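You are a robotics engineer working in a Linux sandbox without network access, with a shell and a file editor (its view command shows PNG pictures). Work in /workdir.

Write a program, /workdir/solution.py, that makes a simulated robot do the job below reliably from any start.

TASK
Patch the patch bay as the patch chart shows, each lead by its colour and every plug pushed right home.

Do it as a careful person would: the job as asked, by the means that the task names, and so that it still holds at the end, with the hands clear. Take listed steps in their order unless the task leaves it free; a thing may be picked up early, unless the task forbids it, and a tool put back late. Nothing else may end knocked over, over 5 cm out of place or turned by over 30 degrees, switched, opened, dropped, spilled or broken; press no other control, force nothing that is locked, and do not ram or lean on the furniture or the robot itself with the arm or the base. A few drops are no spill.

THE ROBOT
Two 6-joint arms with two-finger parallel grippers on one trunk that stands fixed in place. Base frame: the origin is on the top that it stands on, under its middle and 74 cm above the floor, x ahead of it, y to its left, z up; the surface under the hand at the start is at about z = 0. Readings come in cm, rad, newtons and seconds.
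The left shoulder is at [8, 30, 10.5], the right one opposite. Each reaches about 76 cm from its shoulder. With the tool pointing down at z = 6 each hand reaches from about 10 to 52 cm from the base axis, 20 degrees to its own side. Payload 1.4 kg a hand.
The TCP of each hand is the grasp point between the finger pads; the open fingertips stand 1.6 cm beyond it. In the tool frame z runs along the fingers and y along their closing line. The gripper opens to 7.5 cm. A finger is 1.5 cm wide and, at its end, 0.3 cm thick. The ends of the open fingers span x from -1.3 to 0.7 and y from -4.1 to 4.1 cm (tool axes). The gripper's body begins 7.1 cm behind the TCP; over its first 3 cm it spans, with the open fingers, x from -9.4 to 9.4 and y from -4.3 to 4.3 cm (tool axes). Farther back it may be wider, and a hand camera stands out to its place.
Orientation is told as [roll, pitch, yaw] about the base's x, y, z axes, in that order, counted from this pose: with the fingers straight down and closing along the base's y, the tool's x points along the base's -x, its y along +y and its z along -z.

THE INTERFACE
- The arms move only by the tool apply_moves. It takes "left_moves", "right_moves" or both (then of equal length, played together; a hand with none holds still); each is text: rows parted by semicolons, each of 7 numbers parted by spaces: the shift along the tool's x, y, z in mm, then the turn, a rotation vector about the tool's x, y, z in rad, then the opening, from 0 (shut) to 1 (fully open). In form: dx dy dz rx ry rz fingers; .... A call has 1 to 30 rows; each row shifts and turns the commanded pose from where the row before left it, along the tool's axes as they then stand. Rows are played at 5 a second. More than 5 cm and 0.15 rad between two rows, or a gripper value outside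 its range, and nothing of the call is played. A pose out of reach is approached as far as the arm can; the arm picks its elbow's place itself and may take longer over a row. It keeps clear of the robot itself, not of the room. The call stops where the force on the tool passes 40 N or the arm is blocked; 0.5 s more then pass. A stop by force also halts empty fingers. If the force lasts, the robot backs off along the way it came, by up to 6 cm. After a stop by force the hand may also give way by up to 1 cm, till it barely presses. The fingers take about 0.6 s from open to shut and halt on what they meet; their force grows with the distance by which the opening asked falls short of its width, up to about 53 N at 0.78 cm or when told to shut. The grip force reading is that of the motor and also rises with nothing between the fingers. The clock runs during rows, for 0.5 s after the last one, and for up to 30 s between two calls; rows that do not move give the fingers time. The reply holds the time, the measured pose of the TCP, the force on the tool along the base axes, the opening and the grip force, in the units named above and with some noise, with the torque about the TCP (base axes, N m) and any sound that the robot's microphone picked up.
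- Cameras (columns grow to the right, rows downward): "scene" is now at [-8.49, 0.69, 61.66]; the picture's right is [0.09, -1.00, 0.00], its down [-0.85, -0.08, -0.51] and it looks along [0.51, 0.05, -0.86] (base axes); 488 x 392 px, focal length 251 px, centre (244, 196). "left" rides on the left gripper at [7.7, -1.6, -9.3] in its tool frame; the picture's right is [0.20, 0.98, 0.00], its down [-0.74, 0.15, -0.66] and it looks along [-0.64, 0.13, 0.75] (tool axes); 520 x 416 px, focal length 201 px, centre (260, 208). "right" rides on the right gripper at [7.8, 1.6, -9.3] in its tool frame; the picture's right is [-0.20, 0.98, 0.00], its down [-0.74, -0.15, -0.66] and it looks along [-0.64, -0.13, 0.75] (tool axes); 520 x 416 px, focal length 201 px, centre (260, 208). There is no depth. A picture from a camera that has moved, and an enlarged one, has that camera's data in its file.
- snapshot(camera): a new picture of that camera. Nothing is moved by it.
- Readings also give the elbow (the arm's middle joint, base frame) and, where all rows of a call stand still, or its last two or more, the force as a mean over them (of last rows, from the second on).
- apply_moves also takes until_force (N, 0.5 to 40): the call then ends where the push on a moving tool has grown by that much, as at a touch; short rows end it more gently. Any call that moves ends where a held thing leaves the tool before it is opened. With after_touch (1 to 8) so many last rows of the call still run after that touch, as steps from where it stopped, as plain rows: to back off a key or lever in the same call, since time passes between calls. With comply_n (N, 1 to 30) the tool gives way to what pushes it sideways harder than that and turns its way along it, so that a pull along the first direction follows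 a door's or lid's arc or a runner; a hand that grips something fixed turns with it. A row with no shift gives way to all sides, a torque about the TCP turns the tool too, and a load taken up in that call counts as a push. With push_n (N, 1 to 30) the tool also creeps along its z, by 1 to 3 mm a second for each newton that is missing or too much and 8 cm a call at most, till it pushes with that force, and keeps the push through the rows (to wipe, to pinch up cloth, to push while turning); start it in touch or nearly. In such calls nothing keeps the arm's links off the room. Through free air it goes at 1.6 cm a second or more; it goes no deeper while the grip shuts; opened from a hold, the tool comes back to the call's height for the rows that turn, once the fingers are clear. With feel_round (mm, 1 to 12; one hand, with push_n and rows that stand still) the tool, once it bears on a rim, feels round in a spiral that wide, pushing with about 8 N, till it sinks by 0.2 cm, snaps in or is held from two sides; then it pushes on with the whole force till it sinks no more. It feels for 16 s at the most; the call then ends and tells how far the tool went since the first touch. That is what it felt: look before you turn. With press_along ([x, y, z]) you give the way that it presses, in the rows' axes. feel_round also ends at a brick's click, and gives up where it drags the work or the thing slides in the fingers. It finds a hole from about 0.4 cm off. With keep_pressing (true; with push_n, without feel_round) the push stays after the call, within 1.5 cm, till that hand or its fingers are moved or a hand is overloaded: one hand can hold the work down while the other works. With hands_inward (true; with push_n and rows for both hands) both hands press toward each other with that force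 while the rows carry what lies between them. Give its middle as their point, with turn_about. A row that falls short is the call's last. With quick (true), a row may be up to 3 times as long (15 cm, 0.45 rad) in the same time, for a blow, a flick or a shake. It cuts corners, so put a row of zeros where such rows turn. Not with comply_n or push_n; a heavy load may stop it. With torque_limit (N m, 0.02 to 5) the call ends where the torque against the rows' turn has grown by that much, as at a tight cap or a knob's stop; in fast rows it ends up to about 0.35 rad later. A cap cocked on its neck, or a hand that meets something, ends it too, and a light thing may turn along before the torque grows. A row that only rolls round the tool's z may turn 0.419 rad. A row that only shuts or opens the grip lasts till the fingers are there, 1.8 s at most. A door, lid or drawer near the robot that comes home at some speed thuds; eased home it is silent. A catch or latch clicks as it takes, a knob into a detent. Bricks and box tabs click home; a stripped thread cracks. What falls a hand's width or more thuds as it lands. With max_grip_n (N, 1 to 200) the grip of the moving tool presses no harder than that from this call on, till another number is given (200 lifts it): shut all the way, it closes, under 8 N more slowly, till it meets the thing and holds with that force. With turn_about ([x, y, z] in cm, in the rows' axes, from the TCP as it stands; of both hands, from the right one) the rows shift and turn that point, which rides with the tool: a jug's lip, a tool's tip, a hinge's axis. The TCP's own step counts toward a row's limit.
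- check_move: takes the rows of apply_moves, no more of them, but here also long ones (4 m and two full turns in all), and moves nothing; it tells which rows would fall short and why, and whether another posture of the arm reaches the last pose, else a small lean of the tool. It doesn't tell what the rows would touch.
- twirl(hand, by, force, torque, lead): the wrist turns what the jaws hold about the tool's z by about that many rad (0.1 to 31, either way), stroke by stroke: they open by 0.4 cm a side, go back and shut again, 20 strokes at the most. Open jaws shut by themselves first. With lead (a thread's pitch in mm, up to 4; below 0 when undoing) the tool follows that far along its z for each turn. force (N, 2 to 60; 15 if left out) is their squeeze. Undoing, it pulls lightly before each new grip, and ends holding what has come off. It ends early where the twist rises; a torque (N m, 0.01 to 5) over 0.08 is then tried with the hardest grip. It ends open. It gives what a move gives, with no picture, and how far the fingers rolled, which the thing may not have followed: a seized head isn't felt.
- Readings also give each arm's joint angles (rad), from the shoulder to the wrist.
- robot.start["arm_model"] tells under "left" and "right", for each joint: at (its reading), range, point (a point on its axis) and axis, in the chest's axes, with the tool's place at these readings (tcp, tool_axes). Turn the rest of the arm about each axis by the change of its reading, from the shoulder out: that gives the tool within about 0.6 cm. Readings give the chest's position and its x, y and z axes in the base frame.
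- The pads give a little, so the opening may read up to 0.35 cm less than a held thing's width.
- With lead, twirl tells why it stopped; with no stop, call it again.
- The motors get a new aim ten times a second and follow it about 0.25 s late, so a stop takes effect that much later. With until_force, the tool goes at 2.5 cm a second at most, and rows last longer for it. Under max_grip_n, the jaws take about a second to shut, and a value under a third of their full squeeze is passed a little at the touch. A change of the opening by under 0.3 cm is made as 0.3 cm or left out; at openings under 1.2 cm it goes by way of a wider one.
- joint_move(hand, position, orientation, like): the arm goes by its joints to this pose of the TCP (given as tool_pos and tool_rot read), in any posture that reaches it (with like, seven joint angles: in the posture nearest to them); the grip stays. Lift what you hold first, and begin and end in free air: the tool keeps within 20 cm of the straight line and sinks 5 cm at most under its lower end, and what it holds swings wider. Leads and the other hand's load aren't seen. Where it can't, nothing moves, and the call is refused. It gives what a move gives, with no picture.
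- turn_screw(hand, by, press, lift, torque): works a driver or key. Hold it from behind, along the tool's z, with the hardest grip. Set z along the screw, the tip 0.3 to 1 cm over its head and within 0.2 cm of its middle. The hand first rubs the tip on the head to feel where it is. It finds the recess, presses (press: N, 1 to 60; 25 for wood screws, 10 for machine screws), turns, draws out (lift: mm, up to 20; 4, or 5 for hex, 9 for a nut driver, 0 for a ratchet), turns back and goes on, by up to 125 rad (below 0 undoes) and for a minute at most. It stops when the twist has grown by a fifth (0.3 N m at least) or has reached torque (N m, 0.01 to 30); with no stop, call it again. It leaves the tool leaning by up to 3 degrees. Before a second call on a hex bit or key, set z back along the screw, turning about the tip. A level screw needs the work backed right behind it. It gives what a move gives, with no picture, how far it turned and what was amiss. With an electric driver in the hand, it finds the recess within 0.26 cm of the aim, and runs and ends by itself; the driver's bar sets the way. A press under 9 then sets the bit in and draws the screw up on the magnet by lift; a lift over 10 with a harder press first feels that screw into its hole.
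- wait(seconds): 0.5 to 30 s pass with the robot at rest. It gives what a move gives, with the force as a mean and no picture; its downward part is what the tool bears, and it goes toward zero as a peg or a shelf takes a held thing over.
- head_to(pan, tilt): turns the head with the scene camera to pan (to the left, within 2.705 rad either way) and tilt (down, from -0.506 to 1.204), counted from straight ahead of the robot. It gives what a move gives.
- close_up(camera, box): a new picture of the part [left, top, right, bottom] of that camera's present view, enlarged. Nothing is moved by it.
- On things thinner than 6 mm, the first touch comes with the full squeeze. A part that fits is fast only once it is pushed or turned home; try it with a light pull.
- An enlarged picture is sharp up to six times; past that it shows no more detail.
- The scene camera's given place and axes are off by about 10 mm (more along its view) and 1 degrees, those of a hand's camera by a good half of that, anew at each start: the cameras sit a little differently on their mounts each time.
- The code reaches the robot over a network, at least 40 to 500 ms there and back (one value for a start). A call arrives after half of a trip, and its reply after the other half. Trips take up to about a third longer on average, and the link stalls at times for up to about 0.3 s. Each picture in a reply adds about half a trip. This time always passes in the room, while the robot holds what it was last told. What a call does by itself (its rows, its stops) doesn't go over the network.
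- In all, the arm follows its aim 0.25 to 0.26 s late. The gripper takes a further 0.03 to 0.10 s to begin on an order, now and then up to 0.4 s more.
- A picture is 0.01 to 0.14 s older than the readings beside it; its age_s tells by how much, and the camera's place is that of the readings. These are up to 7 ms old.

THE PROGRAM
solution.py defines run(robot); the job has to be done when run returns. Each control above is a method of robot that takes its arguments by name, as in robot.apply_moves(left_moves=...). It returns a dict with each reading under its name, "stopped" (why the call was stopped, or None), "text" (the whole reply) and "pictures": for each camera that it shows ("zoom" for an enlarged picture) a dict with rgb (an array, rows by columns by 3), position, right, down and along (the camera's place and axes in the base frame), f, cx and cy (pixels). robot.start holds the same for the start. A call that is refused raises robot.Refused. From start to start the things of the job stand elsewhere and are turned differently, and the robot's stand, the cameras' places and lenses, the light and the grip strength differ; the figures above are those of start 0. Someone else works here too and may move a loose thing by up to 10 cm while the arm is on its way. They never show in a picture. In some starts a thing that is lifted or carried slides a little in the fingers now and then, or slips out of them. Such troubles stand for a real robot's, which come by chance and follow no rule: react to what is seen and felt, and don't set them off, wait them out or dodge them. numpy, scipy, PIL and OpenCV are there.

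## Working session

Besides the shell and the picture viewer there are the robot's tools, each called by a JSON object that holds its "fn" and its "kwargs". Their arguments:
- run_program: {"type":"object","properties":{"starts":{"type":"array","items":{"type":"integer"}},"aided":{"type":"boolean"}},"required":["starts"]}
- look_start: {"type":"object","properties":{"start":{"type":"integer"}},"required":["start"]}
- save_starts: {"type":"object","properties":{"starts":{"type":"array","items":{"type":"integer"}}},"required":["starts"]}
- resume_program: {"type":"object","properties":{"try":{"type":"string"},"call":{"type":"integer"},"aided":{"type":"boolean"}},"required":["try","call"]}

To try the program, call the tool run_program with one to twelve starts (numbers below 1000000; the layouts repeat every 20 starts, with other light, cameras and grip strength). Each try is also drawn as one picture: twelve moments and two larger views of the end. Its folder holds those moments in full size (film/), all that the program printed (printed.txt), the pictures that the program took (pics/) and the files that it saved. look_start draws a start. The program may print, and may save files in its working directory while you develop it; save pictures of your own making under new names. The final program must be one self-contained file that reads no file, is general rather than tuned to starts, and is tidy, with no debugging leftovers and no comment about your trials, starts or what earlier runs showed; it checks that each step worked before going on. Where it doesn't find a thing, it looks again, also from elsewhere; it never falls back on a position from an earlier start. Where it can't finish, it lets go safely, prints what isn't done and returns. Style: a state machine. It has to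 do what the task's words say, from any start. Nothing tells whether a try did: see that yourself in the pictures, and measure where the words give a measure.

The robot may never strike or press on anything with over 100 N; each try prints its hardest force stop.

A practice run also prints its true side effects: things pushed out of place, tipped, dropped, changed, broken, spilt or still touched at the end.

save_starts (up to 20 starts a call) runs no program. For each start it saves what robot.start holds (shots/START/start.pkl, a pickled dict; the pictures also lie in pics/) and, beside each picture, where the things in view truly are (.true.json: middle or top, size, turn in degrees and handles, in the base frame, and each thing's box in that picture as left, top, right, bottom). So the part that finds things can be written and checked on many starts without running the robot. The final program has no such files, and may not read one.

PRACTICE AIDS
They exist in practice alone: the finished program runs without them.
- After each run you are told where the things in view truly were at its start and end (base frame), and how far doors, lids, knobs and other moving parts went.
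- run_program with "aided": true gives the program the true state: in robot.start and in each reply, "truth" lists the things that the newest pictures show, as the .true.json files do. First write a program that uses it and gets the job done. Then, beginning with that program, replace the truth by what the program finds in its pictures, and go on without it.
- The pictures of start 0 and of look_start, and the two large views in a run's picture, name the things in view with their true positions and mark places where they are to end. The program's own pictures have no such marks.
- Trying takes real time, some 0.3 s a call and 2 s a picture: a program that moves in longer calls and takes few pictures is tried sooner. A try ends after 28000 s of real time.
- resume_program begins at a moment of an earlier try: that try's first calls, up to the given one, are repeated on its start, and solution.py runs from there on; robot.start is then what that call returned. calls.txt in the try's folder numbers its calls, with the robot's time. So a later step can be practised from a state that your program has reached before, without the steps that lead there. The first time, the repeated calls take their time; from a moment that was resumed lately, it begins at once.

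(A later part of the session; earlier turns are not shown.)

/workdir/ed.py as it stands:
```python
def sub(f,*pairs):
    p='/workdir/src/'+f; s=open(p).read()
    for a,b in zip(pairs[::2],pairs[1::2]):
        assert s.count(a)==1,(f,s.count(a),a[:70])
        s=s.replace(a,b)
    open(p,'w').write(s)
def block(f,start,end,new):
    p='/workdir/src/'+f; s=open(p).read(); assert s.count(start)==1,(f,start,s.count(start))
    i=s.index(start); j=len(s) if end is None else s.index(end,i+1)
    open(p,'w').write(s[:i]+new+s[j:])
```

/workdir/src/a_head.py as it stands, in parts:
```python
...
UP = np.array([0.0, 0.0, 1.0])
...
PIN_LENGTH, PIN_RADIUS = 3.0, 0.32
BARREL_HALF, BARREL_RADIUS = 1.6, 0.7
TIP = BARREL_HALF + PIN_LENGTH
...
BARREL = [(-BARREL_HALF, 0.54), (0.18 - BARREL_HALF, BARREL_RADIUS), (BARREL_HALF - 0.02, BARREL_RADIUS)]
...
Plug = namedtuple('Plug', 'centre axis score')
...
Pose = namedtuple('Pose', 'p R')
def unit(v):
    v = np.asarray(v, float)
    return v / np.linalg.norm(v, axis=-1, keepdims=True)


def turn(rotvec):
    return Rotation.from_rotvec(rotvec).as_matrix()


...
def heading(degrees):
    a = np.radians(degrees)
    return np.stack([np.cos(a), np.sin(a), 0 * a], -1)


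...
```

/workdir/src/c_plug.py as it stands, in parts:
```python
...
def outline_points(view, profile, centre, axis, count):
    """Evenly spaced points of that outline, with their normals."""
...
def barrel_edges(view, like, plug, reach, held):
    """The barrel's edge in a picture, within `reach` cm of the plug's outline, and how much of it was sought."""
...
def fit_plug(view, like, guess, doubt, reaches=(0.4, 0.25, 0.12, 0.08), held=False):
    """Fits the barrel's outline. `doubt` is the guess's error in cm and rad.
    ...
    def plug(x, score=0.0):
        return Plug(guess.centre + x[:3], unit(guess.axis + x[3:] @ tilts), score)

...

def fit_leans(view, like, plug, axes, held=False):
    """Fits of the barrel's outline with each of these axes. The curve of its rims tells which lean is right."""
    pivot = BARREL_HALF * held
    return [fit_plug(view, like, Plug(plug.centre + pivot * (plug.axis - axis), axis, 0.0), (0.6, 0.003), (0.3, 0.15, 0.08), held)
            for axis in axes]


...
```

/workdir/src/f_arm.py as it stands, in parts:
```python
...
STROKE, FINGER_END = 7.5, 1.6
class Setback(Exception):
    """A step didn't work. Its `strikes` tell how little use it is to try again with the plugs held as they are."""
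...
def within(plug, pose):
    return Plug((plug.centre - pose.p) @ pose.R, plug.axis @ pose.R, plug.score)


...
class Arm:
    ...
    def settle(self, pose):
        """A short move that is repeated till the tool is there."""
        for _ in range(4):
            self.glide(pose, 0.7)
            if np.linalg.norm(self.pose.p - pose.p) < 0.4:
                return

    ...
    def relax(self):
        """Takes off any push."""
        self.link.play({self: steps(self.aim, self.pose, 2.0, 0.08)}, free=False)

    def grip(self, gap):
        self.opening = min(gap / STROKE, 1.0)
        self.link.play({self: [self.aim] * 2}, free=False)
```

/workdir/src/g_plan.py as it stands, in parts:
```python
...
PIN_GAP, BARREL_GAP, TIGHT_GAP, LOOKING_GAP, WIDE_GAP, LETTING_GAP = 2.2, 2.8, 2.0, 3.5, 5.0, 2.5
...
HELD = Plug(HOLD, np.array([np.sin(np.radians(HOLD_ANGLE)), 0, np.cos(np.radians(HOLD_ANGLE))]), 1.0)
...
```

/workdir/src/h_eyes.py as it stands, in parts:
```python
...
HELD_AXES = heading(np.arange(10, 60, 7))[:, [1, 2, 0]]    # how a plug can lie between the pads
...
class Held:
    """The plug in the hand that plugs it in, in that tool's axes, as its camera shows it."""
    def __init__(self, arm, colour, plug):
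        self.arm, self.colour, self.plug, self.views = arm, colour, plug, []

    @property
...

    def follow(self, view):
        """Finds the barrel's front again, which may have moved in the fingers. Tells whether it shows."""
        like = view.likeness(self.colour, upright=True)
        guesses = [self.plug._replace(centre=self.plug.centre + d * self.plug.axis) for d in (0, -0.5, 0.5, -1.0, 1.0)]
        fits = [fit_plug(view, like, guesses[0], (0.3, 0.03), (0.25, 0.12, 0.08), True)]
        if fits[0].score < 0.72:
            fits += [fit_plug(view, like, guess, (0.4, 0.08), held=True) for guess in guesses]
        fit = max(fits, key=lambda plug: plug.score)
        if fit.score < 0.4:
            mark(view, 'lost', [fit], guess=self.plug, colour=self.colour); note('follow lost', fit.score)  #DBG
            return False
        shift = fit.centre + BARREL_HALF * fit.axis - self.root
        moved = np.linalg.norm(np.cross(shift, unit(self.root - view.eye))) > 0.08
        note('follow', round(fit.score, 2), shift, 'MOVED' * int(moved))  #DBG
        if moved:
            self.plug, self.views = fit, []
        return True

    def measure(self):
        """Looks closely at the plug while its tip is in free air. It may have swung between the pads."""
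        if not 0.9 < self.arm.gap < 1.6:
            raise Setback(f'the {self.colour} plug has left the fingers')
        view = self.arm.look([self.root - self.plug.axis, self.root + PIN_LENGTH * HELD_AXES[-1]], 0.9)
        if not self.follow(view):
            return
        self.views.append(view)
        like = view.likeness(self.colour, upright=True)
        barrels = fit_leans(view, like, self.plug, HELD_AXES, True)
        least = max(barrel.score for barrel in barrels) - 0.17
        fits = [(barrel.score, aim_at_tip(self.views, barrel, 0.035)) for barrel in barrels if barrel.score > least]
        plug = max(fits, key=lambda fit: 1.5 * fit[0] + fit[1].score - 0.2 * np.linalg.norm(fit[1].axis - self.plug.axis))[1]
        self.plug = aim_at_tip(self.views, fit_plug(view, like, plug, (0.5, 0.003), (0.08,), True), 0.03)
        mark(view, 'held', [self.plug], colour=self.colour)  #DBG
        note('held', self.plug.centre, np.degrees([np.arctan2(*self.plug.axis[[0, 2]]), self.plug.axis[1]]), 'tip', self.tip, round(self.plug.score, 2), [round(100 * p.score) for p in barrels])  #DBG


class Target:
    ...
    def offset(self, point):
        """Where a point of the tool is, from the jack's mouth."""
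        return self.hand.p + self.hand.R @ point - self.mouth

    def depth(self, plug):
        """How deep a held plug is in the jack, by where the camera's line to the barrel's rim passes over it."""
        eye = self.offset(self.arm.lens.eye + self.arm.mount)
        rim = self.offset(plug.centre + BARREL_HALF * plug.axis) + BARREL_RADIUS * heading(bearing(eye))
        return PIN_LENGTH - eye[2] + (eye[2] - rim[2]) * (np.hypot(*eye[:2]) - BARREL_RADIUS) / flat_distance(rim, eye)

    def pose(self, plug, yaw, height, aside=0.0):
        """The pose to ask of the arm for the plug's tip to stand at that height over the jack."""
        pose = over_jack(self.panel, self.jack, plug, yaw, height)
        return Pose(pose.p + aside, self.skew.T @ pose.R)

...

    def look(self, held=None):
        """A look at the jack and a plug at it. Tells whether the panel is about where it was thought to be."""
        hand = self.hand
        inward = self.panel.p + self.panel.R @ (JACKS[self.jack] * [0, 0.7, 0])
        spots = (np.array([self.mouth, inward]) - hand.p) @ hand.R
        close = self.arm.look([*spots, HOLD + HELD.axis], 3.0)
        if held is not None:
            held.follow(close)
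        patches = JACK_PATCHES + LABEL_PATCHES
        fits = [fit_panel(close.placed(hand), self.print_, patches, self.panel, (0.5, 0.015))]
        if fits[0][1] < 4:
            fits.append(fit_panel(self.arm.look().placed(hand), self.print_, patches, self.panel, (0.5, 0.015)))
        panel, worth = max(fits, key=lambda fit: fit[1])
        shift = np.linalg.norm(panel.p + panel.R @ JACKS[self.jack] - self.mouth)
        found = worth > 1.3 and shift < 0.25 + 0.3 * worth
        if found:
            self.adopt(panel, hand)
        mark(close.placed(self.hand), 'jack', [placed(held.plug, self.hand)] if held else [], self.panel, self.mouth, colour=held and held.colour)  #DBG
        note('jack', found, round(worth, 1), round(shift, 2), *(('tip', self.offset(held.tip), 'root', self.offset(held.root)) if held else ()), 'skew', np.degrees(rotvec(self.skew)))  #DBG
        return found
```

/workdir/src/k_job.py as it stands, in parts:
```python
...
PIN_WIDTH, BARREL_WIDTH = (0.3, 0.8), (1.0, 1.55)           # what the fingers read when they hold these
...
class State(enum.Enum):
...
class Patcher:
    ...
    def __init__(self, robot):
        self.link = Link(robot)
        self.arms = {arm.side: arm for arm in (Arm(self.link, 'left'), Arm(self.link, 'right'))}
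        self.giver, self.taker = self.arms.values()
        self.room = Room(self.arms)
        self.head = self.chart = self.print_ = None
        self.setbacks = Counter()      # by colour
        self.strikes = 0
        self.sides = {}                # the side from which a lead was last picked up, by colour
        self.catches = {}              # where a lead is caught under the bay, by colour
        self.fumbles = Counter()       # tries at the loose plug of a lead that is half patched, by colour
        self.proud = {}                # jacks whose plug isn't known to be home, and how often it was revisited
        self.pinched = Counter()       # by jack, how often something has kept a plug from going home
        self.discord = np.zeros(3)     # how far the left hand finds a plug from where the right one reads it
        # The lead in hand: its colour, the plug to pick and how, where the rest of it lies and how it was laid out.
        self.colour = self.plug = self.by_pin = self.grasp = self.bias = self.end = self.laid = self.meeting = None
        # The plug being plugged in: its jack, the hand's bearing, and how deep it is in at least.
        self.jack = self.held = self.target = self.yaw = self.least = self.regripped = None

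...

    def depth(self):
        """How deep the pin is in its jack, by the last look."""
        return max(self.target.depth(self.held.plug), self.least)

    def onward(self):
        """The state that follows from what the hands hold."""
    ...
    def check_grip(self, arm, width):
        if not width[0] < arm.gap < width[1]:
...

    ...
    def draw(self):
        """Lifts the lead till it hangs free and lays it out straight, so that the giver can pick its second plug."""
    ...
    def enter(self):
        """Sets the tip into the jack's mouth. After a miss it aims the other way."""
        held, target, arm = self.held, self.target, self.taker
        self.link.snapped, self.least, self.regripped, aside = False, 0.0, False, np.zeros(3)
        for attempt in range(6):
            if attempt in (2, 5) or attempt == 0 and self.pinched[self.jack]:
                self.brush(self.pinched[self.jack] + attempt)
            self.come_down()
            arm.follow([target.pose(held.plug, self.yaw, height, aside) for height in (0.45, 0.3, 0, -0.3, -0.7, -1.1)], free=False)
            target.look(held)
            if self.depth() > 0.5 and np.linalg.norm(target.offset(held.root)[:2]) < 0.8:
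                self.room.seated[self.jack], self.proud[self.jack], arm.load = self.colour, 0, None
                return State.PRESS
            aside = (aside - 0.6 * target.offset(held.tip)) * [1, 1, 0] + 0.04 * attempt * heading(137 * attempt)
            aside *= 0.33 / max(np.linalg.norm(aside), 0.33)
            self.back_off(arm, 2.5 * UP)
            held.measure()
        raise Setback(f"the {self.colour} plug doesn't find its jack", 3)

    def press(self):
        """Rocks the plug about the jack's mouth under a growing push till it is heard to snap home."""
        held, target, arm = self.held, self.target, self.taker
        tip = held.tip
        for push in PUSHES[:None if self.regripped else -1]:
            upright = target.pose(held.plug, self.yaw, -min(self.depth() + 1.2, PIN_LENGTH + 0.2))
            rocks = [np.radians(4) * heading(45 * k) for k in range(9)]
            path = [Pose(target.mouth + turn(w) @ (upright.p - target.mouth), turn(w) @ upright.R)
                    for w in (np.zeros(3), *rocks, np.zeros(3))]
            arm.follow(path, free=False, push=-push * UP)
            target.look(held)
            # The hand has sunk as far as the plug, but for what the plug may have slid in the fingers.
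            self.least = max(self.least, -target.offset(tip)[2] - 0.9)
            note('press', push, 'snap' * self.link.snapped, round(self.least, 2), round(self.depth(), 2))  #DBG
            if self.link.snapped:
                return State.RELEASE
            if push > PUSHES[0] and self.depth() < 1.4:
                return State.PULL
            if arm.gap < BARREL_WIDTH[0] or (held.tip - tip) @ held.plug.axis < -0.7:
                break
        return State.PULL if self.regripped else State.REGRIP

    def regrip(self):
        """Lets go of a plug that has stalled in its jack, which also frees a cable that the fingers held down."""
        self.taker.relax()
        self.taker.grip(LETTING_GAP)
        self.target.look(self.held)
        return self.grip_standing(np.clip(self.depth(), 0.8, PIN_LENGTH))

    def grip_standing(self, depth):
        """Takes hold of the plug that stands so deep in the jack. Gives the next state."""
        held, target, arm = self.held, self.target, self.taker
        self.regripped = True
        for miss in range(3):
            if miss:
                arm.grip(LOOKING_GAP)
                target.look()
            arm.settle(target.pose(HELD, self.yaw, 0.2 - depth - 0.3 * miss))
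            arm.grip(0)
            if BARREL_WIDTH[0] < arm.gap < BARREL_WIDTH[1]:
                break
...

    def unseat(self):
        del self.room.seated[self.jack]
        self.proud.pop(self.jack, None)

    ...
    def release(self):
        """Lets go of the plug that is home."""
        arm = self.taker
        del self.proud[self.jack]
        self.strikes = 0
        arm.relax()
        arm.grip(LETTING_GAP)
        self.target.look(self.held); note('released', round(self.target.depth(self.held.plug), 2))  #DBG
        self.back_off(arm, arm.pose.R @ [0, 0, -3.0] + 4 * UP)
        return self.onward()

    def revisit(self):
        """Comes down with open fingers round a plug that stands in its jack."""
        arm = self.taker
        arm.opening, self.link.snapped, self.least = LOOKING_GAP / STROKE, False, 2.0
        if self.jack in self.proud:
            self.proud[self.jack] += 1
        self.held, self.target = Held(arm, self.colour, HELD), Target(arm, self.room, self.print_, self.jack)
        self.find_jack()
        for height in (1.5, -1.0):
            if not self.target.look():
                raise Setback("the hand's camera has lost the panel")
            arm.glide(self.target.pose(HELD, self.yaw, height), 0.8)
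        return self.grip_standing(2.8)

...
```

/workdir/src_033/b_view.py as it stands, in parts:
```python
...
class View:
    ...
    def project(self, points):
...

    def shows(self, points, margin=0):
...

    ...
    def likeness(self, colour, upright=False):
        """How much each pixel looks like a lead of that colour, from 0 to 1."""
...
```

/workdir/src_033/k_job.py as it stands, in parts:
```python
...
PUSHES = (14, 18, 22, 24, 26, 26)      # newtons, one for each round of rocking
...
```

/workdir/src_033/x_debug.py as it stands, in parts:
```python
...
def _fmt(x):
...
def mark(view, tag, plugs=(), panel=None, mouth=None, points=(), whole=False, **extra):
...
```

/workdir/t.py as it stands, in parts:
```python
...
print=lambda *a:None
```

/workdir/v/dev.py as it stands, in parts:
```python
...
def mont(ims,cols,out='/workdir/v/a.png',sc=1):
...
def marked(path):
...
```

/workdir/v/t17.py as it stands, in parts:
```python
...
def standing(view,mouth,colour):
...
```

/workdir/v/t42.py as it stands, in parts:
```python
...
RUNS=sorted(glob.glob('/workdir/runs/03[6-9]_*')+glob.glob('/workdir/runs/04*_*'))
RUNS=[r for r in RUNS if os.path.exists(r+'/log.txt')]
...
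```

View /workdir/v/a.png

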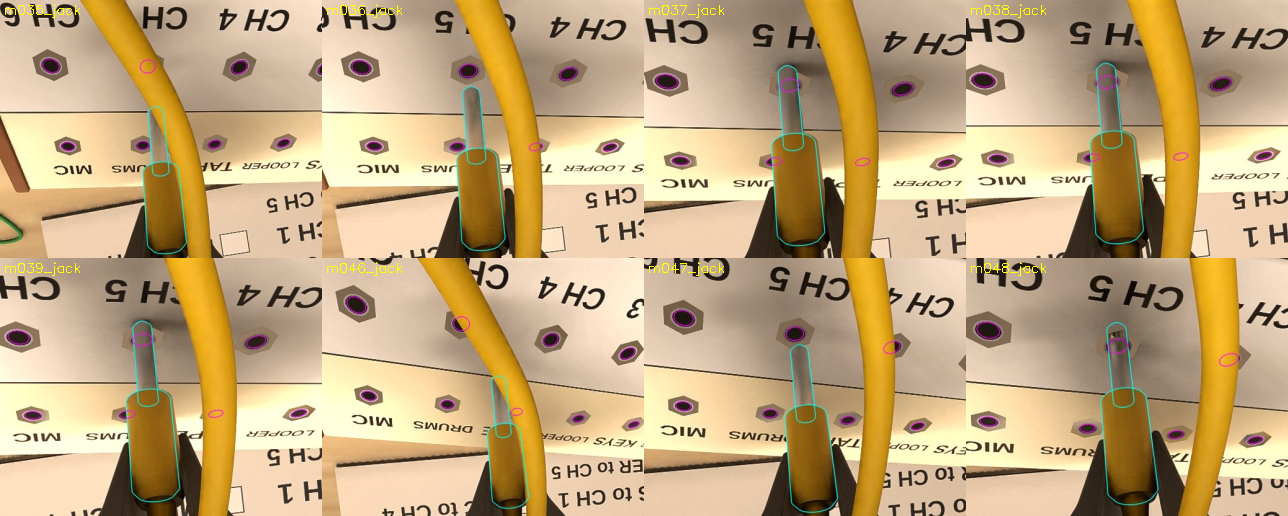

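```bash
cd /workdir && cat > /tmp/e.py <<'E'
from ed import *
sub('c_plug.py','''def fit_leans(view''','''def rim_share(view, like, plug):
    """The share of a held barrel's front rim that a picture bears out. The edge of a cable across it gives little."""
    points, normals = outline_points(view, BARREL, plug.centre, plug.axis, 260)
    ahead = unit(view.project(plug.centre + BARREL_HALF * plug.axis) - view.project(plug.centre))
    edges = barrel_edges(view, like, plug, 0.08, True)[0]
    misses = np.linalg.norm(points[normals @ ahead > 0.3, None] - edges, axis=2).min(axis=1, initial=view.f)
    return float(np.mean(np.exp(-(misses * np.linalg.norm(plug.centre - view.eye) / view.f / 0.035) ** 2)))


def fit_leans(view''')
sub('h_eyes.py','''        self.arm, self.colour, self.plug, self.views = arm, colour, plug, []
''','''        self.arm, self.colour, self.plug = arm, colour, plug
        self.views, self.clarity = [], 0.0     # the close looks since it last moved, and the best one's score
''')
block('h_eyes.py','    def follow(self, view):','''        least = max(barrel''','''    def follow(self, view, creeping):
        """Finds the barrel's front again. Tells whether it shows.

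        Where a cable hides its rim, the plug is taken to have stayed, or at most to have crept a little.
        """
        def jump(plug):
            return np.linalg.norm(np.cross(plug.centre + BARREL_HALF * plug.axis - self.root, unit(self.root - view.eye)))

        like = view.likeness(self.colour, upright=True)
        stayed = rim_share(view, like, self.plug)
        if stayed > 0.5:
            note('follow', round(stayed, 2), 'stayed')  #DBG
            return True
        guesses = [self.plug._replace(centre=self.plug.centre + d * self.plug.axis) for d in (0, -0.5, 0.5, -1.0, 1.0)]
        fits = [fit_plug(view, like, self.plug, (0.3, 0.03), (0.25, 0.12, 0.08), True)]
        fits += [fit_plug(view, like, guess, (0.4, 0.08), held=True) for guess in guesses]
        shares = [rim_share(view, like, fit) for fit in fits]
        best = np.argmax(np.add(shares, [0.1, 0, 0, 0, 0, 0]))
        fit = fits[best]
        if shares[best] < max(0.7, stayed + 0.3) or fit.score < 0.65:
            fit = fits[0]
            if not creeping or fit.score < 0.4 or jump(fit) > 0.3:
                note('follow', round(stayed, 2), 'hidden', round(shares[best], 2), round(fit.score, 2))  #DBG
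                return False
        note('follow', round(stayed, 2), round(shares[best], 2), round(fit.score, 2), fit.centre + BARREL_HALF * fit.axis - self.root, 'MOVED' * int(jump(fit) > 0.08))  #DBG
        if jump(fit) > 0.08:
            self.plug, self.views = fit, []
        return True

    def measure(self):
        """Looks closely at the plug while its tip is in free air. A look that is partly blocked doesn't replace a clear one."""
        if not 0.9 < self.arm.gap < 1.6:
            raise Setback(f'the {self.colour} plug has left the fingers')
        view = self.arm.look([self.root - self.plug.axis, self.root + PIN_LENGTH * HELD_AXES[-1]], 0.9)
        if not self.follow(view, not self.views):
            mark(view, 'held', [self.plug], colour=self.colour)  #DBG
            return
        like = view.likeness(self.colour, upright=True)
        barrels = fit_leans(view, like, self.plug, HELD_AXES, True)
        clarity, known = max(barrel.score for barrel in barrels), self.clarity * bool(self.views)
        if clarity < known - 0.08:
            mark(view, 'held', [self.plug], colour=self.colour); note('held unclear', round(clarity, 2), round(known, 2))  #DBG
            return
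        self.views, self.clarity = self.views + [view], max(clarity, known)
''')
sub('h_eyes.py','''        least = max(barrel.score for barrel in barrels) - 0.17
''','','if barrel.score > least]','if barrel.score > clarity - 0.17]')
sub('h_eyes.py','''    def look(self, held=None):''','''    def look(self, held=None, creeping=False):''','held.follow(close)','held.follow(close, creeping)')
E
cp -r src src_040 && PYTHONPATH=. python /tmp/e.py && cat > v/t46.py <<'E'
exec(open('/workdir/v/t42.py').read())
from multiprocessing import Pool
note=mark=lambda *a,**k:None
def grips(run):
    state=None; G=[]; on=False
    for line in open(run+'/log.txt'):
        w=line.split()
        if line.startswith('====='):
            state=w[1]
            if state=='TAKE': G.append([]); on=True
            if state in('REGRIP','REVISIT','RELEASE'): on=False
        elif on and line.startswith('  pic') and w[2] in('held','jack','lost'):
            if w[2]!='lost': G[-1].append((run,int(w[1]),w[2],state))
    return [g for g in G if g and g[0][2]=='held']
class A:
    gap=1.2
    def look(s,*a): return s.v
def tip(p): return p.centre+TIP*p.axis
def work(g):
    arm=A(); held=None; out=[]; v0=None
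    for run,n,tag,state in g:
        v,d=marked(f'{run}/m{n:03d}_{tag}')
        if v0 is None: v0=copy.copy(v)
        if not d['plugs']: continue
        p=d['plugs'][0]; R=v0.axes.T@v.axes; old=Plug(v0.eye+R@(p.centre-v.eye),R@p.axis,1)
        v.eye,v.axes=v0.eye,v0.axes; arm.v=v
        if held is None: held=Held(arm,d['colour'],old)
        held.measure() if tag=='held' else held.follow(v,state=='PRESS')
        out.append((n,state,tag,tip(old),held.tip))
    return g[0][0],held.colour,out
if sys.argv[0].endswith('t46.py'):
    gs=[g for r in RUNS if r.split('/')[-1][:3]>=sys.argv[1] for g in grips(r)]
    with Pool(2) as P: res=P.map(work,gs,1)
    tot=np.zeros(3,int)
    for run,col,out in res:
        pre=[o for o in out if o[1]!='PRESS']; first=[]
        for o in out:
            if o[1]=='PRESS': break
            first.append(o)
        m=np.median([o[3] for o in first[:4]]+[o[4] for o in first],0)
        en=[o for o in first if o[1]=='ENTER' and o[2]=='jack']
        if not en: continue
        eo=[np.linalg.norm(o[3]-m) for o in en]; e2=[np.linalg.norm(o[4]-m) for o in en]
        tot+=[len(en),sum(x>0.25 for x in eo),sum(x>0.25 for x in e2)]
        pr=[o for o in out[len(first):]][:4]; pr=[o for o in pr if o[1]=='PRESS']
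        dp=max([np.linalg.norm(o[3]-o[4]) for o in pr],default=0)
        if max(eo+e2)>0.2 or dp>0.3: print(run[-8:],col,out[0][0],len(en),'old %.2f new %.2f'%(max(eo),max(e2)),'press diff %.2f'%dp,[(o[0],round(float(x),2)) for o,x in zip(en,e2) if x>0.2][:6])
    print(tot)
E
time OMP_NUM_THREADS=1 python v/t46.py 038
```

```text
_start64 blue 104 17 old 1.09 new 0.20 press diff 0.01 []
_start64 white 190 3 old 0.01 new 0.00 press diff 0.88 []
_start64 green 218 40 old 2.14 new 0.62 press diff 1.79 [(227, 0.62), (228, 0.62), (229, 0.62), (231, 0.62), (232, 0.62), (233, 0.62)]
_start72 green 94 3 old 0.01 new 0.00 press diff 0.56 []
_start72 green 126 4 old 0.00 new 0.02 press diff 0.31 []
_start72 white 153 4 old 0.11 new 0.00 press diff 0.99 []
_start72 white 185 3 old 0.01 new 0.00 press diff 0.65 []
_start75 red 95 7 old 0.29 new 0.00 press diff 0.18 []
_start75 red 112 3 old 0.13 new 0.11 press diff 0.51 []
_start81 blue 87 3 old 0.00 new 0.00 press diff 0.46 []
_start81 blue 105 4 old 0.00 new 0.00 press diff 0.35 []
_start81 green 239 3 old 0.00 new 0.00 press diff 0.72 []
_start84 white 156 4 old 0.00 new 0.00 press diff 0.70 []
_start85 green 181 22 old 1.10 new 0.51 press diff 0.22 [(199, 0.51), (200, 0.51), (202, 0.51), (204, 0.51), (205, 0.51), (206, 0.51)]
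_start86 green 61 3 old 0.01 new 0.00 press diff 0.32 []
start106 blue 97 48 old 1.28 new 0.03 press diff 0.00 []
start106 blue 184 7 old 0.28 new 0.05 press diff 0.22 []
start106 blue 224 17 old 0.22 new 0.00 press diff 0.01 []
start106 red 328 4 old 0.18 new 0.18 press diff 0.46 []
start107 yellow 25 4 old 0.85 new 0.00 press diff 0.85 []
start107 green 142 49 old 1.95 new 0.05 press diff 0.14 []
start107 white 240 4 old 0.11 new 0.05 press diff 0.31 []
start107 white 260 19 old 0.54 new 0.16 press diff 0.00 []
start107 blue 305 4 old 0.05 new 0.04 press diff 1.00 []
start118 yellow 57 4 old 0.41 new 0.05 press diff 0.10 []
start118 red 118 23 old 1.41 new 0.03 press diff 0.19 []
start118 green 187 13 old 0.03 new 0.03 press diff 0.40 []
start118 white 232 4 old 0.01 new 0.01 press diff 0.57 []
start118 white 251 6 old 0.50 new 0.00 press diff 0.16 []
start119 yellow 62 14 old 0.31 new 0.19 press diff 0.02 []
start119 green 154 14 old 0.72 new 0.00 press diff 0.04 []
start119 blue 190 11 old 0.57 new 0.06 press diff 0.90 []
[693 130  23]
real	2m45.569s
user	5m21.765s
sys	0m4.701s
```

```bash
cd /workdir && cat > v/t47.py <<'E'
exec(open('/workdir/v/t46.py').read())
note=lambda *a:print('   ',_fmt(a))
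run=sys.argv[1]; n0=int(sys.argv[2])
g=[g for g in grips(run) if g[0][1]==n0][0][:int(sys.argv[3])]
ims=[]
def mark(view,tag,plugs,**k):
    im=bgr(view,1.4); draw(im,view,plugs[0]); ims.append(im)
r=work(g)
for o in r[2]:
    if o[2]=='held': print(o)
mont(ims,4,sc=0.6)
E
rm -f v/a.png; python v/t47.py runs/039_start85 181 20
```

```text
    (follow 0.90 stayed)
    (held [0.41 0.06 0.42] [28.01 -2.63] tip [ 2.57 -0.16  4.48] 0.90 (70 79 85 86 72 60 55 48))
    (follow 0.96 stayed)
    (held [0.49 0.04 0.27] [27.35 -2.51] tip [ 2.6  -0.16  4.35] 0.83 (71 84 93 92 75 68 54 44))
    (follow 0.89 stayed)
    (held [0.49 0.04 0.28] [27.31 -2.59] tip [ 2.6  -0.16  4.36] 0.66 (67 81 89 89 73 59 48 40))
    (follow 0.88 stayed)
    (follow 0.92 stayed)
    (follow 0.96 stayed)
    (follow 0.97 stayed)
    (held [0.48 0.04 0.28] [27.47 -2.53] tip [ 2.6  -0.16  4.35] 0.67 (71 85 94 93 76 61 52 46))
    (follow 0.96 stayed)
    (follow 0.94 stayed)
    (follow 0.98 stayed)
    (follow 0.98 stayed)
    (held [0.48 0.04 0.28] [27.84 -2.26] tip [ 2.62 -0.14  4.35] 0.67 (71 85 94 93 74 61 52 44))
    (follow 0.96 stayed)
    (follow 0.97 stayed)
    (follow 0.97 stayed)
    (follow 0.87 stayed)
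    (held unclear 0.56 0.94)
    (follow 0.82 stayed)
    (follow 0.85 stayed)
    (held [0.16 0.2  0.88] [30.22 -3.46] tip [ 2.47 -0.08  4.85] 0.62 (63 74 81 87 80 65 53 43))
    (follow 0.38 hidden 0.40 0.43)
    (follow 0.74 stayed)
    (follow 0.62 stayed)
    (held unclear 0.58 0.94)
(181, 'TAKE', 'held', array([ 2.56, -0.15,  4.48]), array([ 2.57, -0.16,  4.48]))
(182, 'AIM', 'held', array([ 2.6 , -0.16,  4.35]), array([ 2.6 , -0.16,  4.35]))
(184, 'AIM', 'held', array([ 2.6 , -0.16,  4.36]), array([ 2.6 , -0.16,  4.36]))
(188, 'ENTER', 'held', array([ 2.6 , -0.16,  4.36]), array([ 2.6 , -0.16,  4.35]))
(192, 'ENTER', 'held', array([ 2.62, -0.14,  4.35]), array([ 2.62, -0.14,  4.35]))
(196, 'ENTER', 'held', array([ 2.6 , -0.12,  4.41]), array([ 2.62, -0.14,  4.35]))
(198, 'ENTER', 'held', array([2.41, 0.24, 4.92]), array([ 2.47, -0.08,  4.85]))
(201, 'ENTER', 'held', array([2.47, 0.25, 4.88]), array([ 2.47, -0.08,  4.85]))
```

View /workdir/v/a.png

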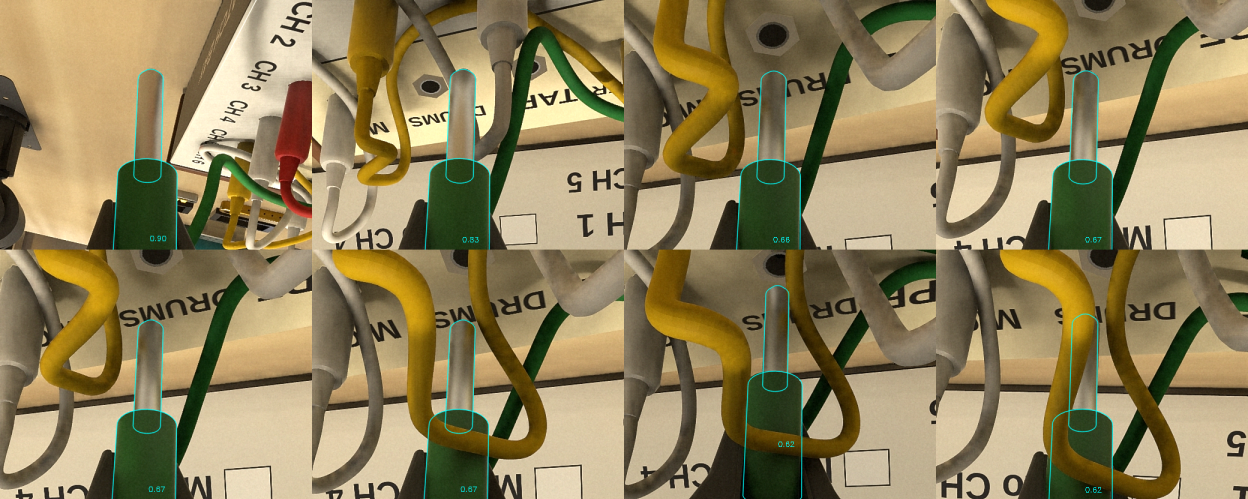

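```bash
cd /workdir && sed -i 's/if clarity < known - 0.08:/if clarity < known - 0.03:/' src/h_eyes.py && rm -f v/a.png; python v/t47.py $(ls -d runs/038_start64) 218 14 | cut -c1-150
```

```text
    (follow 0.62 stayed)
    (held [ 0.28 -0.05  0.68] [52.17  1.35] tip [3.91 0.06 3.5 ] 0.22 (54 60 66 73 77 86 94 79))
    (follow 0.96 stayed)
    (held [ 0.26 -0.07  0.72] [51.52  1.17] tip [3.86 0.02 3.58] 0.32 (54 59 68 74 79 87 94 78))
    (follow 0.92 stayed)
    (held unclear 0.87 0.94)
    (follow 0.85 stayed)
    (follow 0.92 stayed)
    (follow 0.36 0.90 0.88 [-0.05 -0.04  0.03] )
    (follow 0.38 0.86 0.87 [ 0.05 -0.01 -0.14] )
    (held unclear 0.86 0.94)
    (follow 0.37 0.81 0.82 [ 0.01 -0.01 -0.08] )
    (follow 0.39 0.90 0.90 [-0.02 -0.03 -0.04] )
    (follow 0.44 0.84 0.84 [-0.03 -0.04  0.  ] )
    (follow 0.42 0.88 0.89 [-0.01 -0.03 -0.04] )
    (follow 0.21 0.87 0.84 [-0.06 -0.05  0.02] )
    (follow 0.30 0.83 0.84 [ 0.05 -0.01 -0.16] )
    (held unclear 0.87 0.94)
    (follow 0.23 0.82 0.81 [-0.   -0.02 -0.08] )
(218, 'TAKE', 'held', array([ 2.7 , -0.05,  4.23]), array([3.91, 0.06, 3.5 ]))
(224, 'AIM', 'held', array([2.53, 0.12, 4.23]), array([3.86, 0.02, 3.58]))
(226, 'AIM', 'held', array([2.46, 0.47, 4.15]), array([3.86, 0.02, 3.58]))
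(230, 'ENTER', 'held', array([2.5 , 0.5 , 4.05]), array([3.86, 0.02, 3.58]))
(236, 'ENTER', 'held', array([2.63, 0.49, 3.93]), array([3.86, 0.02, 3.58]))
```

View /workdir/v/a.png

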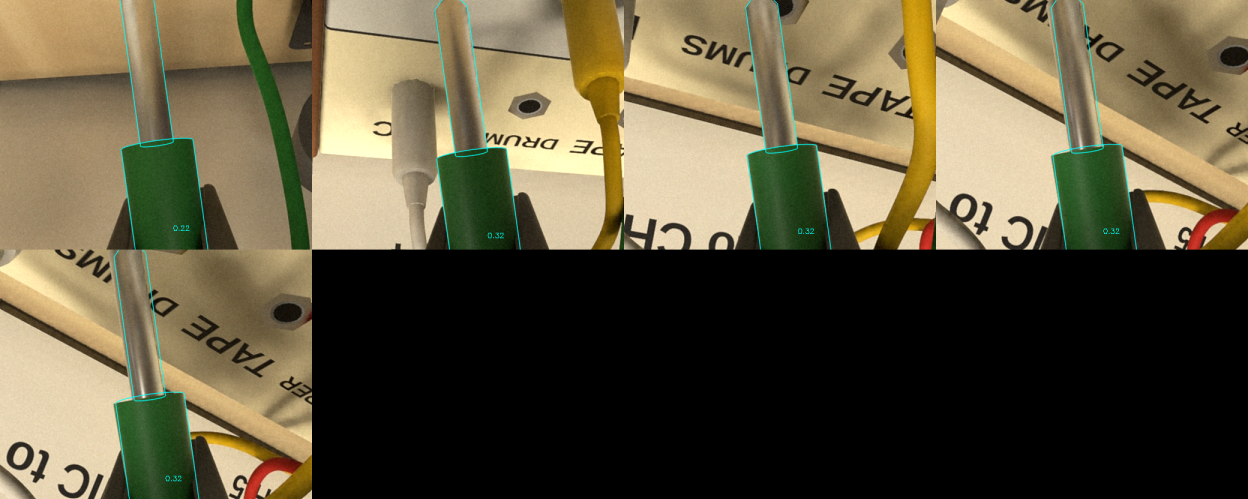

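```bash
cd /workdir && cat > /tmp/e.py <<'E'
from ed import *
sub('h_eyes.py','''        def jump(plug):
            return np.linalg.norm(np.cross(plug.centre + BARREL_HALF * plug.axis - self.root, unit(self.root - view.eye)))

''','',
'''            if not creeping or fit.score < 0.4 or jump(fit) > 0.3:''','''            jump = np.cross(fit.centre + BARREL_HALF * fit.axis - self.root, unit(self.root - view.eye))
            if not creeping or fit.score < 0.4 or np.linalg.norm(jump) > 0.3:''',
"""'MOVED' * int(jump(fit) > 0.08))  #DBG
        if jump(fit) > 0.08:
            self.plug, self.views = fit, []
""","""'MOVED')  #DBG
        self.plug, self.views = fit, []
""",
'''    def pose(self, plug, yaw, height, aside=0.0):''','''    def standing(self, depth):
        """A plug that stands so deep in the jack, in the tool's axes."""
        return within(Plug(self.mouth + (TIP - depth) * UP, -UP, 1.0), self.hand)

    def pose(self, plug, yaw, height, aside=0.0):''')
sub('k_job.py','''and how deep it is in at least.
        self.jack = self.held = self.target = self.yaw = self.least = self.regripped = None''','''and how deep it is in.
        self.jack = self.held = self.target = self.yaw = self.depth = self.regripped = None''',
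'''    def depth(self):
        """How deep the pin is in its jack, by the last look."""
        return max(self.target.depth(self.held.plug), self.least)

''','',
'''self.link.snapped, self.least, self.regripped, aside = False, 0.0, False, np.zeros(3)''','''self.link.snapped, self.regripped, aside = False, False, np.zeros(3)''',
'''            if self.depth() > 0.5 and''','''            self.depth = target.depth(held.plug)
            if self.depth > 0.5 and''')
block('k_job.py','    def press(self):','    def unseat(self):','''    def press(self):
        """Rocks the plug about the jack's mouth under a growing push till it is heard to snap home."""
        held, arm, tip, least = self.held, self.taker, self.held.tip, self.depth - 0.5
        # The arm bends under the push, so the panel seems to be elsewhere for that long.
        target = copy.copy(self.target)
        for push in PUSHES[:None if self.regripped else -1]:
            upright = target.pose(held.plug, self.yaw, -min(self.depth + 1.2, PIN_LENGTH + 0.2))
            rocks = [np.radians(4) * heading(45 * k) for k in range(9)]
            path = [Pose(target.mouth + turn(w) @ (upright.p - target.mouth), turn(w) @ upright.R)
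                    for w in (np.zeros(3), *rocks, np.zeros(3))]
            arm.follow(path, free=False, push=-push * UP)
            target.look(held, creeping=True)
            # The hand has sunk as far as the plug, but for what the plug may have slid in the fingers.
            least = max(least, -target.offset(tip)[2] - 0.9)
            self.depth = max(target.depth(held.plug), least)
            note('press', push, 'snap' * self.link.snapped, round(least, 2), round(self.depth, 2))  #DBG
            if self.link.snapped:
                return State.RELEASE
            if push > PUSHES[0] and self.depth < 1.4:
                return State.PULL
            if arm.gap < BARREL_WIDTH[0] or (held.tip - tip) @ held.plug.axis < -0.7:
                break
        return State.PULL if self.regripped else State.REGRIP

    def regrip(self):
        """Lets go of a plug that has stalled in its jack, which also frees a cable that the fingers held down."""
        self.taker.relax()
        self.taker.grip(LETTING_GAP)
        return self.grip_standing(np.clip(self.depth, 0.8, 2.8))

    def grip_standing(self, depth):
        """Takes hold of the plug that stands about so deep in the jack. Gives the next state."""
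        held, target, arm = self.held, self.target, self.taker
        self.regripped = True
        for miss in range(3):
            if miss:
                arm.grip(LOOKING_GAP)
            target.look()
            arm.settle(target.pose(HELD, self.yaw, 0.2 - depth - 0.3 * miss))
            arm.grip(0)
            if BARREL_WIDTH[0] < arm.gap < BARREL_WIDTH[1]:
                break
        if arm.gap < PIN_WIDTH[1]:
            self.unseat()
        self.check_grip(arm, BARREL_WIDTH)
        target.look()
        held.plug, held.views = target.standing(depth), []
        target.look(held, creeping=True)
        self.depth = np.clip(target.depth(held.plug), depth - 0.8, PIN_LENGTH)
        held.plug = target.standing(self.depth)
        return State.PRESS if self.jack in self.proud else State.PULL

''')
sub('k_job.py','''        self.target.look(self.held); note('released', round(self.target.depth(self.held.plug), 2))  #DBG
''','''        self.target.look(self.held, True); note('released', round(self.target.depth(self.held.plug), 2))  #DBG
''','''arm.opening, self.link.snapped, self.least = LOOKING_GAP / STROKE, False, 2.0''','''arm.opening, self.link.snapped = LOOKING_GAP / STROKE, False''')
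E
PYTHONPATH=. python /tmp/e.py && grep -n "self.least\|depth()" src/*.py; cat >> v/t46.py <<'E'
E
sed -i 's/^note=mark=lambda \*a,\*\*k:None/mark=lambda *a,**k:None\nNOTES=[]\nnote=lambda *a:NOTES.append(a)/; s/        out.append((n,state,tag,tip(old),held.tip))/        out.append((n,state,tag,tip(old),held.tip,_fmt(NOTES))); NOTES.clear()/' v/t46.py; cat >> v/t46.py <<'E'
    C=Counter((o[1],'MOVED' if 'MOVED' in o[5] else 'hidden' if 'hidden' in o[5] else 'stayed') for _,_,out in res for o in out); print(C)
    for run,col,out in res:
        for o in out:
            if o[1] in('AIM','ENTER') and 'MOVED' in o[5]: print(run[-8:],col,o[0],o[1],o[5][:120])
E
time OMP_NUM_THREADS=1 python v/t46.py 039 | cut -c1-200
```

```text
_start81 blue 87 3 old 0.03 new 0.00 press diff 0.48 []
_start81 green 239 3 old 0.00 new 0.00 press diff 0.57 []
_start84 red 101 3 old 0.01 new 0.00 press diff 0.32 []
_start84 white 156 4 old 0.00 new 0.00 press diff 0.96 []
_start85 yellow 96 3 old 0.00 new 0.00 press diff 0.31 []
_start85 green 181 22 old 1.09 new 0.03 press diff 0.15 []
_start86 green 45 3 old 0.14 new 0.00 press diff 0.33 []
start106 blue 97 48 old 1.29 new 0.03 press diff 0.00 []
start106 blue 184 7 old 0.28 new 0.05 press diff 0.22 []
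start106 blue 224 17 old 0.22 new 0.00 press diff 0.01 []
start106 red 328 4 old 0.18 new 0.02 press diff 0.33 []
start107 yellow 25 4 old 0.85 new 0.00 press diff 0.85 []
start107 green 142 49 old 1.90 new 0.05 press diff 0.23 []
start107 white 260 19 old 0.49 new 0.23 press diff 0.05 [(280, 0.23), (281, 0.23), (282, 0.23), (283, 0.23)]
start107 blue 305 4 old 0.05 new 0.04 press diff 1.05 []
start118 yellow 57 4 old 0.41 new 0.05 press diff 0.16 []
start118 red 118 23 old 1.41 new 0.03 press diff 0.24 []
start118 green 187 13 old 0.03 new 0.00 press diff 0.33 []
start118 white 232 4 old 0.01 new 0.01 press diff 0.38 []
start118 white 251 6 old 0.50 new 0.00 press diff 0.16 []
start119 yellow 62 14 old 0.30 new 0.04 press diff 0.15 []
start119 green 154 14 old 0.72 new 0.00 press diff 0.04 []
start119 blue 190 11 old 0.57 new 0.00 press diff 0.93 []
[524  75   0]
Counter({('ENTER', 'stayed'): 599, ('AIM', 'stayed'): 156, ('PRESS', 'MOVED'): 108, ('TAKE', 'stayed'): 75, ('ENTER', 'hidden'): 49, ('PRESS', 'stayed'): 43, ('PRESS', 'hidden'): 8, ('AIM', 'MOVED'): 
_start81 green 228 AIM ((follow 0.40 0.97 0.94 [0.04 0.01 0.01] MOVED) (held [0.43 0.05 1.1 ] [26.76 -0.33] tip [2.5  0.02 5.21] 0.76 (73 82 92
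_start84 red 118 AIM ((follow 0.19 0.95 0.95 [ 0.02  0.01 -0.16] MOVED) (held [ 0.14 -0.05  0.75] [25.48  0.42] tip [ 2.12 -0.01  4.9 ] 0.69 
start107 white 261 AIM ((follow 0.25 0.82 0.76 [-0.15  0.02 -0.61] MOVED) (held [ 0.03 -0.02  0.65] [27.72 -0.06] tip [ 2.17 -0.03  4.72] 0.72 
real	1m54.586s
user	3m41.341s
sys	0m3.639s
```

```bash
cd /workdir && sed -n 940,1010p runs/040_start106/log.txt | cut -c1-190 | sed 's/stops so far.*N//' | grep -v "^follow"; echo ------; sed -n 1035,1075p runs/040_start118/log.txt | cut -c1-190 | sed 's/stops so far.*N//'
```

```text
press 18 snap 2.11 3.06
===== RELEASE blue (0 1) 822.40
  mv 824.8 r [25.78 17.02  8.15] lag [-0.11 -0.24 -0.4 ] F [ 0 -1  1] gap 1.26
  mv 826.0 r [25.87 17.25  8.21] lag [-0.2  -0.47 -0.46] F [1 3 2] gap 2.43
  pic 202 jack
jack True 5.60 0.49 tip [ 0.41  0.37 -3.3 ] root [ 0.33  0.31 -0.3 ] skew [-0.27 -1.28  0.  ]
released 2.99
  mv 828.4 r [25.07 16.21 14.99] lag [-0.14  0.1  -0.45] F [ -4 -14  -7] gap 2.46
===== OFFER blue (0 1) 828.40
  mv 832.5 r [ 29.05 -28.31  20.18] lag [-0.21  0.29  0.34] F [-1  1 -4] gap 2.46
meeting [18.   0.  13.5] 85
  mv 836.0 l [22.06 13.63 12.03] lag [ -4.12 -13.56   0.84] F [0 0 3] gap 0.50  stopped in row 13 (left hand): the force on the tool passed its limit at 4
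SETBACK OFFER a move was cut short: stopped in row 13 (left hand): the force on the tool passed its limit at 45 N (the readings are from after the stop); the commanded pose is now the measur
===== RECOVER blue (0 1) 836.00
  mv 836.8 r [ 29.16 -28.47  20.06] lag [-0.09  0.13  0.13] F [0 1 2] gap 2.46 
  mv 837.9 r [ 29.15 -28.46  20.06] lag [-0.08  0.12  0.13] F [-2  0  2] gap 2.46 
  mv 839.4 r [ 27.15 -28.59  24.31] lag [-0.48  0.14  0.74] F [-1 -1 -4] gap 2.46 
  mv 842.3 r [ 25.81 -30.13  31.89] lag [0.06 0.14 0.13] F [ 0 -1  5] gap 2.46 
  mv 843.1 l [21.89 13.39 12.02] lag [0.08 0.1  0.  ] F [3 3 4] gap 0.50 
===== OFFER blue (0 1) 843.10
meeting [18.   6.  13.5] 55
  mv 845.8 l [17.68  5.82 12.79] lag [0.26 0.2  0.18] F [1 1 2] gap 0.50 
===== TAKE blue (0 1) 845.80
  mv 850.4 r [17.05 -0.18 12.43] lag [-0.12  0.41 -0.19] F [-1 -2  2] gap 7.50 
sight (0.61 0.46 0.45 0.47) [-0.88 -0.07  0.04] [ 0.11  0.68 -0.72] (56 46 40 41 36 39 39 38 37)
  pic 203 offer
  mv 852.9 r [17.17 -0.18 12.4 ] lag [0.1  0.78 0.68] F [-1 -3 -2] gap 7.50 
  mv 856.2 r [18.37 -0.53 13.07] lag [-0.17  0.02 -0.19] F [1 2 2] gap 7.50 
sight (0.62 0.56 0.48 0.61) [-0.96 -1.05  0.46] [-0.13  0.28 -0.95] (34 31 30 31 34 28 28 27 25)
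  pic 204 offer
  mv 858.6 r [18.37 -0.47 12.52] lag [-0.16  0.09 -0.29] F [ 0 -1  0] gap 7.50 
  mv 861.9 r [19.5  -0.75 12.78] lag [ 0.02 -0.02 -0.1 ] F [1 3 3] gap 7.50 
sight (0.70 0.69 0.71 0.47) [-0.96 -0.44  0.15] [ 0.01  0.71 -0.7 ] (68 60 55 52 49 37 37 33 29)
  pic 205 offer
offer [-3.26  0.83  3.63] [0.   0.02 1.  ]
  mv 865.5 r [18.79  1.61 12.08] lag [-0.1  -0.06 -0.01] F [1 3 1] gap 3.50 
sight (0.85 0.85 0.85 0.87) [0.2  0.41 0.26] [-0.02  0.59 -0.81] (64 69 72 76 80 68 61 57 50)
  pic 206 offer
offer [-1.75 -0.15  2.58] [0.57 0.01 0.82]
  mv 868.0 r [19.12  3.56 12.63] lag [0.22 0.66 0.55] F [-2 -7 -1] gap 3.50 
sight (0.68 0.81 0.80 0.80) [-0.39  0.09 -0.37] [-0.06  0.59 -0.81] (50 57 71 77 71 58 52 43 39)
  pic 207 offer
offer [-0.42  0.33  1.03] [0.41 0.04 0.91]
  mv 870.1 r [18.86  3.73 12.43] lag [0.18 0.76 0.72] F [-2 -8 -2] gap 3.50 
sight (0.61 0.81 0.79 0.82) [-0.16  0.19 -0.2 ] [-0.08  0.59 -0.8 ] (55 66 79 86 79 64 56 45 39)
  pic 208 offer
offer [-0.44  0.24  1.05] [0.4  0.02 0.92]
  mv 872.1 r [18.71  3.9  12.24] lag [0.02 0.47 0.1 ] F [-2 -8  1] gap 3.49 
sight (0.67 0.85 0.85 0.85) [-0.11  0.16 -0.18] [-0.08  0.61 -0.79] (52 60 74 84 80 70 55 47 40)
  pic 209 offer
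offer [-0.44  0.19  1.03] [0.38 0.   0.93]
  mv 874.2 r [18.65  4.06 12.19] lag [-0.4   0.4   0.62] F [ 3 -4  0] gap 3.49 
  mv 875.9 r [19.93  0.59 13.92] lag [-0.05 -1.37 -0.68] F [ 0  1 -3] gap 3.50 
SETBACK TAKE the right hand doesn't get round the blue plug
===== RECOVER blue (0 1) 875.90
  mv 876.8 r [19.79  0.63 14.05] lag [ 0.14 -0.04 -0.13] F [3 2 0] gap 3.50 
  mv 878.1 r [19.82  0.61 14.17] lag [ 0.11 -0.02 -0.25] F [1 2 1] gap 2.50 
  mv 879.6 r [19.55 -3.59 17.42] lag [ 0.03 -0.02  0.23] F [-2  1 -3] gap 2.50 
  mv 885.1 r [ 25.66 -30.12  32.38] lag [ 0.21  0.13 -0.36] F [ 0 -2  6] gap 2.50 
  mv 886.0 l [17.37  5.94 12.3 ] lag [0.12 0.06 0.19] F [-1  1  1] gap 0.50 
===== OFFER blue (0 1) 886.00
meeting [18.  0. 12.] 82
  mv 888.5 l [17.9   0.76 10.76] lag [ 0.02 -0.71  0.56] F [2 4 2] gap 0.50 
===== TAKE blue (0 1) 888.50
  mv 893.8 r [19.27 -6.06 10.48] lag [-0.06  0.22 -0.27] F [1 0 2] gap 7.50 
sight (0.71 0.50 0.48 0.48) [-0.08  0.14 -0.28] [-0.16  0.61 -0.77] (44 55 68 65 61 54 43 41 41)
  pic 210 offer
offer [-3.91 -0.11  4.07] [0.15 0.13 0.98]
  mv 897.0 r [19.56 -3.22  9.69] lag [-0.02  0.1  -0.12] F [0 0 2] gap 4.99 
sight (0.84 0.85 0.87 0.45) [0.27 0.06 0.05] [-0.18  0.57 -0.8 ] (51 57 71 86 86 68 61 54 49)
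------
  mv 893.0 l [25.79 30.03 31.86] lag [ 0.08 -0.04  0.16] F [ 2 -2  2] gap 2.55
scene bay [33.76  1.52  5.81] 16.40 12.00
  pic 217 bay
  pic 218 survey
  pic 219 survey
loose ((w (17.80 39.00 0.70) -173 0.73) (w (18.40 34.60 0.70) -165 0.71))
catches {}
===== APPROACH white (0 4) 893.00
grasp False -1.70 left [17.74 39.04  1.57] [-0.26 -0.03 -0.97] 2.80 bias [0. 0. 0.]
  mv 901.8 l [17.85 38.87  8.39] lag [-0.44  0.3   0.1 ] F [ 0 -1  2] gap 3.56
  pic 220 hover
hover (((-0.40 0.80 -0.00) -173 0.77) ((0.40 -3.50 -0.00) 7 0.72))
===== PICK white (0 4) 901.80
grasp False -1.70 left [17.74 39.04  1.57] [-0.26 -0.03 -0.97] 2.80 bias [-0.4  0.8 -0. ]
  mv 904.2 l [18.08 39.84  3.56] lag [-0.42  0.17  0.07] F [ 1 -1  2] gap 3.56
lying (0.75 0.75 0.75 0.77 0.75 0.75 0.75 0.76 0.78 0.78 0.78 0.78) ([17.1  39.68  2.14] [ 0.79  0.13 -0.59])
  pic 221 lying
grasp False -1.80 left [18.39 38.88  3.68] [-0.38  0.22 -0.9 ] 2.80 bias [-0.71  0.64  0.  ]
  mv 906.6 l [18.72 38.93  5.49] lag [0.03 0.09 0.51] F [-3  1 -1] gap 3.56
lying (0.77 0.77 0.77 0.77 0.77 0.77 0.77 0.77 0.77 0.74 0.77 0.74) ([17.68 39.81  0.3 ] [ 0.98  0.17 -0.11])
  pic 222 lying
grasp False -2.10 left [18.47 38.9   1.64] [-0.4   0.22 -0.89] 2.80 bias [-0.13  0.76 -0.  ]
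  mv 910.0 l [18.38 39.46  2.19] lag [-0.41  0.32 -1.13] F [10 -4 14] gap 2.86
  mv 910.9 l [18.16 39.25  2.15] lag [-0.19  0.53 -1.09] F [ 0 -2  0] gap 1.26  stopped in row 1 (left hand): the force on the tool passed its limit at 40
  mv 912.1 l [18.52 39.07  4.67] lag [ 0.12 -0.06  0.44] F [ 1  1 -2] gap 1.26 
===== SHIFT white (0 4) 912.10
  mv 915.6 l [25.94 22.8   4.38] lag [ 0.11 -0.42  0.11] F [3 1 0] gap 1.26 
  mv 917.0 l [25.92 22.51  1.72] lag [-0.09 -0.15 -0.16] F [-1  1  2] gap 1.26 
  mv 918.2 l [25.9  22.51  1.72] lag [-0.07 -0.15 -0.16] F [0 0 2] gap 2.77 
  mv 919.5 l [25.82 22.56  5.76] lag [ 0.27 -0.03  0.41] F [ 0  0 -2] gap 2.77 
===== SURVEY white (0 4) 919.50
  mv 924.6 l [25.76 29.95 31.95] lag [0.11 0.04 0.07] F [ 1 -2  1] gap 2.77 
scene bay [33.76  1.52  5.81] 16.50 11.50
  pic 223 bay
  pic 224 survey
  pic 225 survey
loose ((w (26.10 21.60 0.70) -98 0.75) (w (18.30 33.90 0.70) 165 0.71))
catches {}
===== APPROACH white (0 4) 924.60
grasp True -2.40 left [25.46 17.56  1.58] [ 0.16 -0.13 -0.98] 2.20 bias [0. 0. 0.]
  mv 935.0 l [24.93 21.81  8.37] lag [-0.12 -0.14 -0.27] F [ 0  2 -2] gap 3.47 
```

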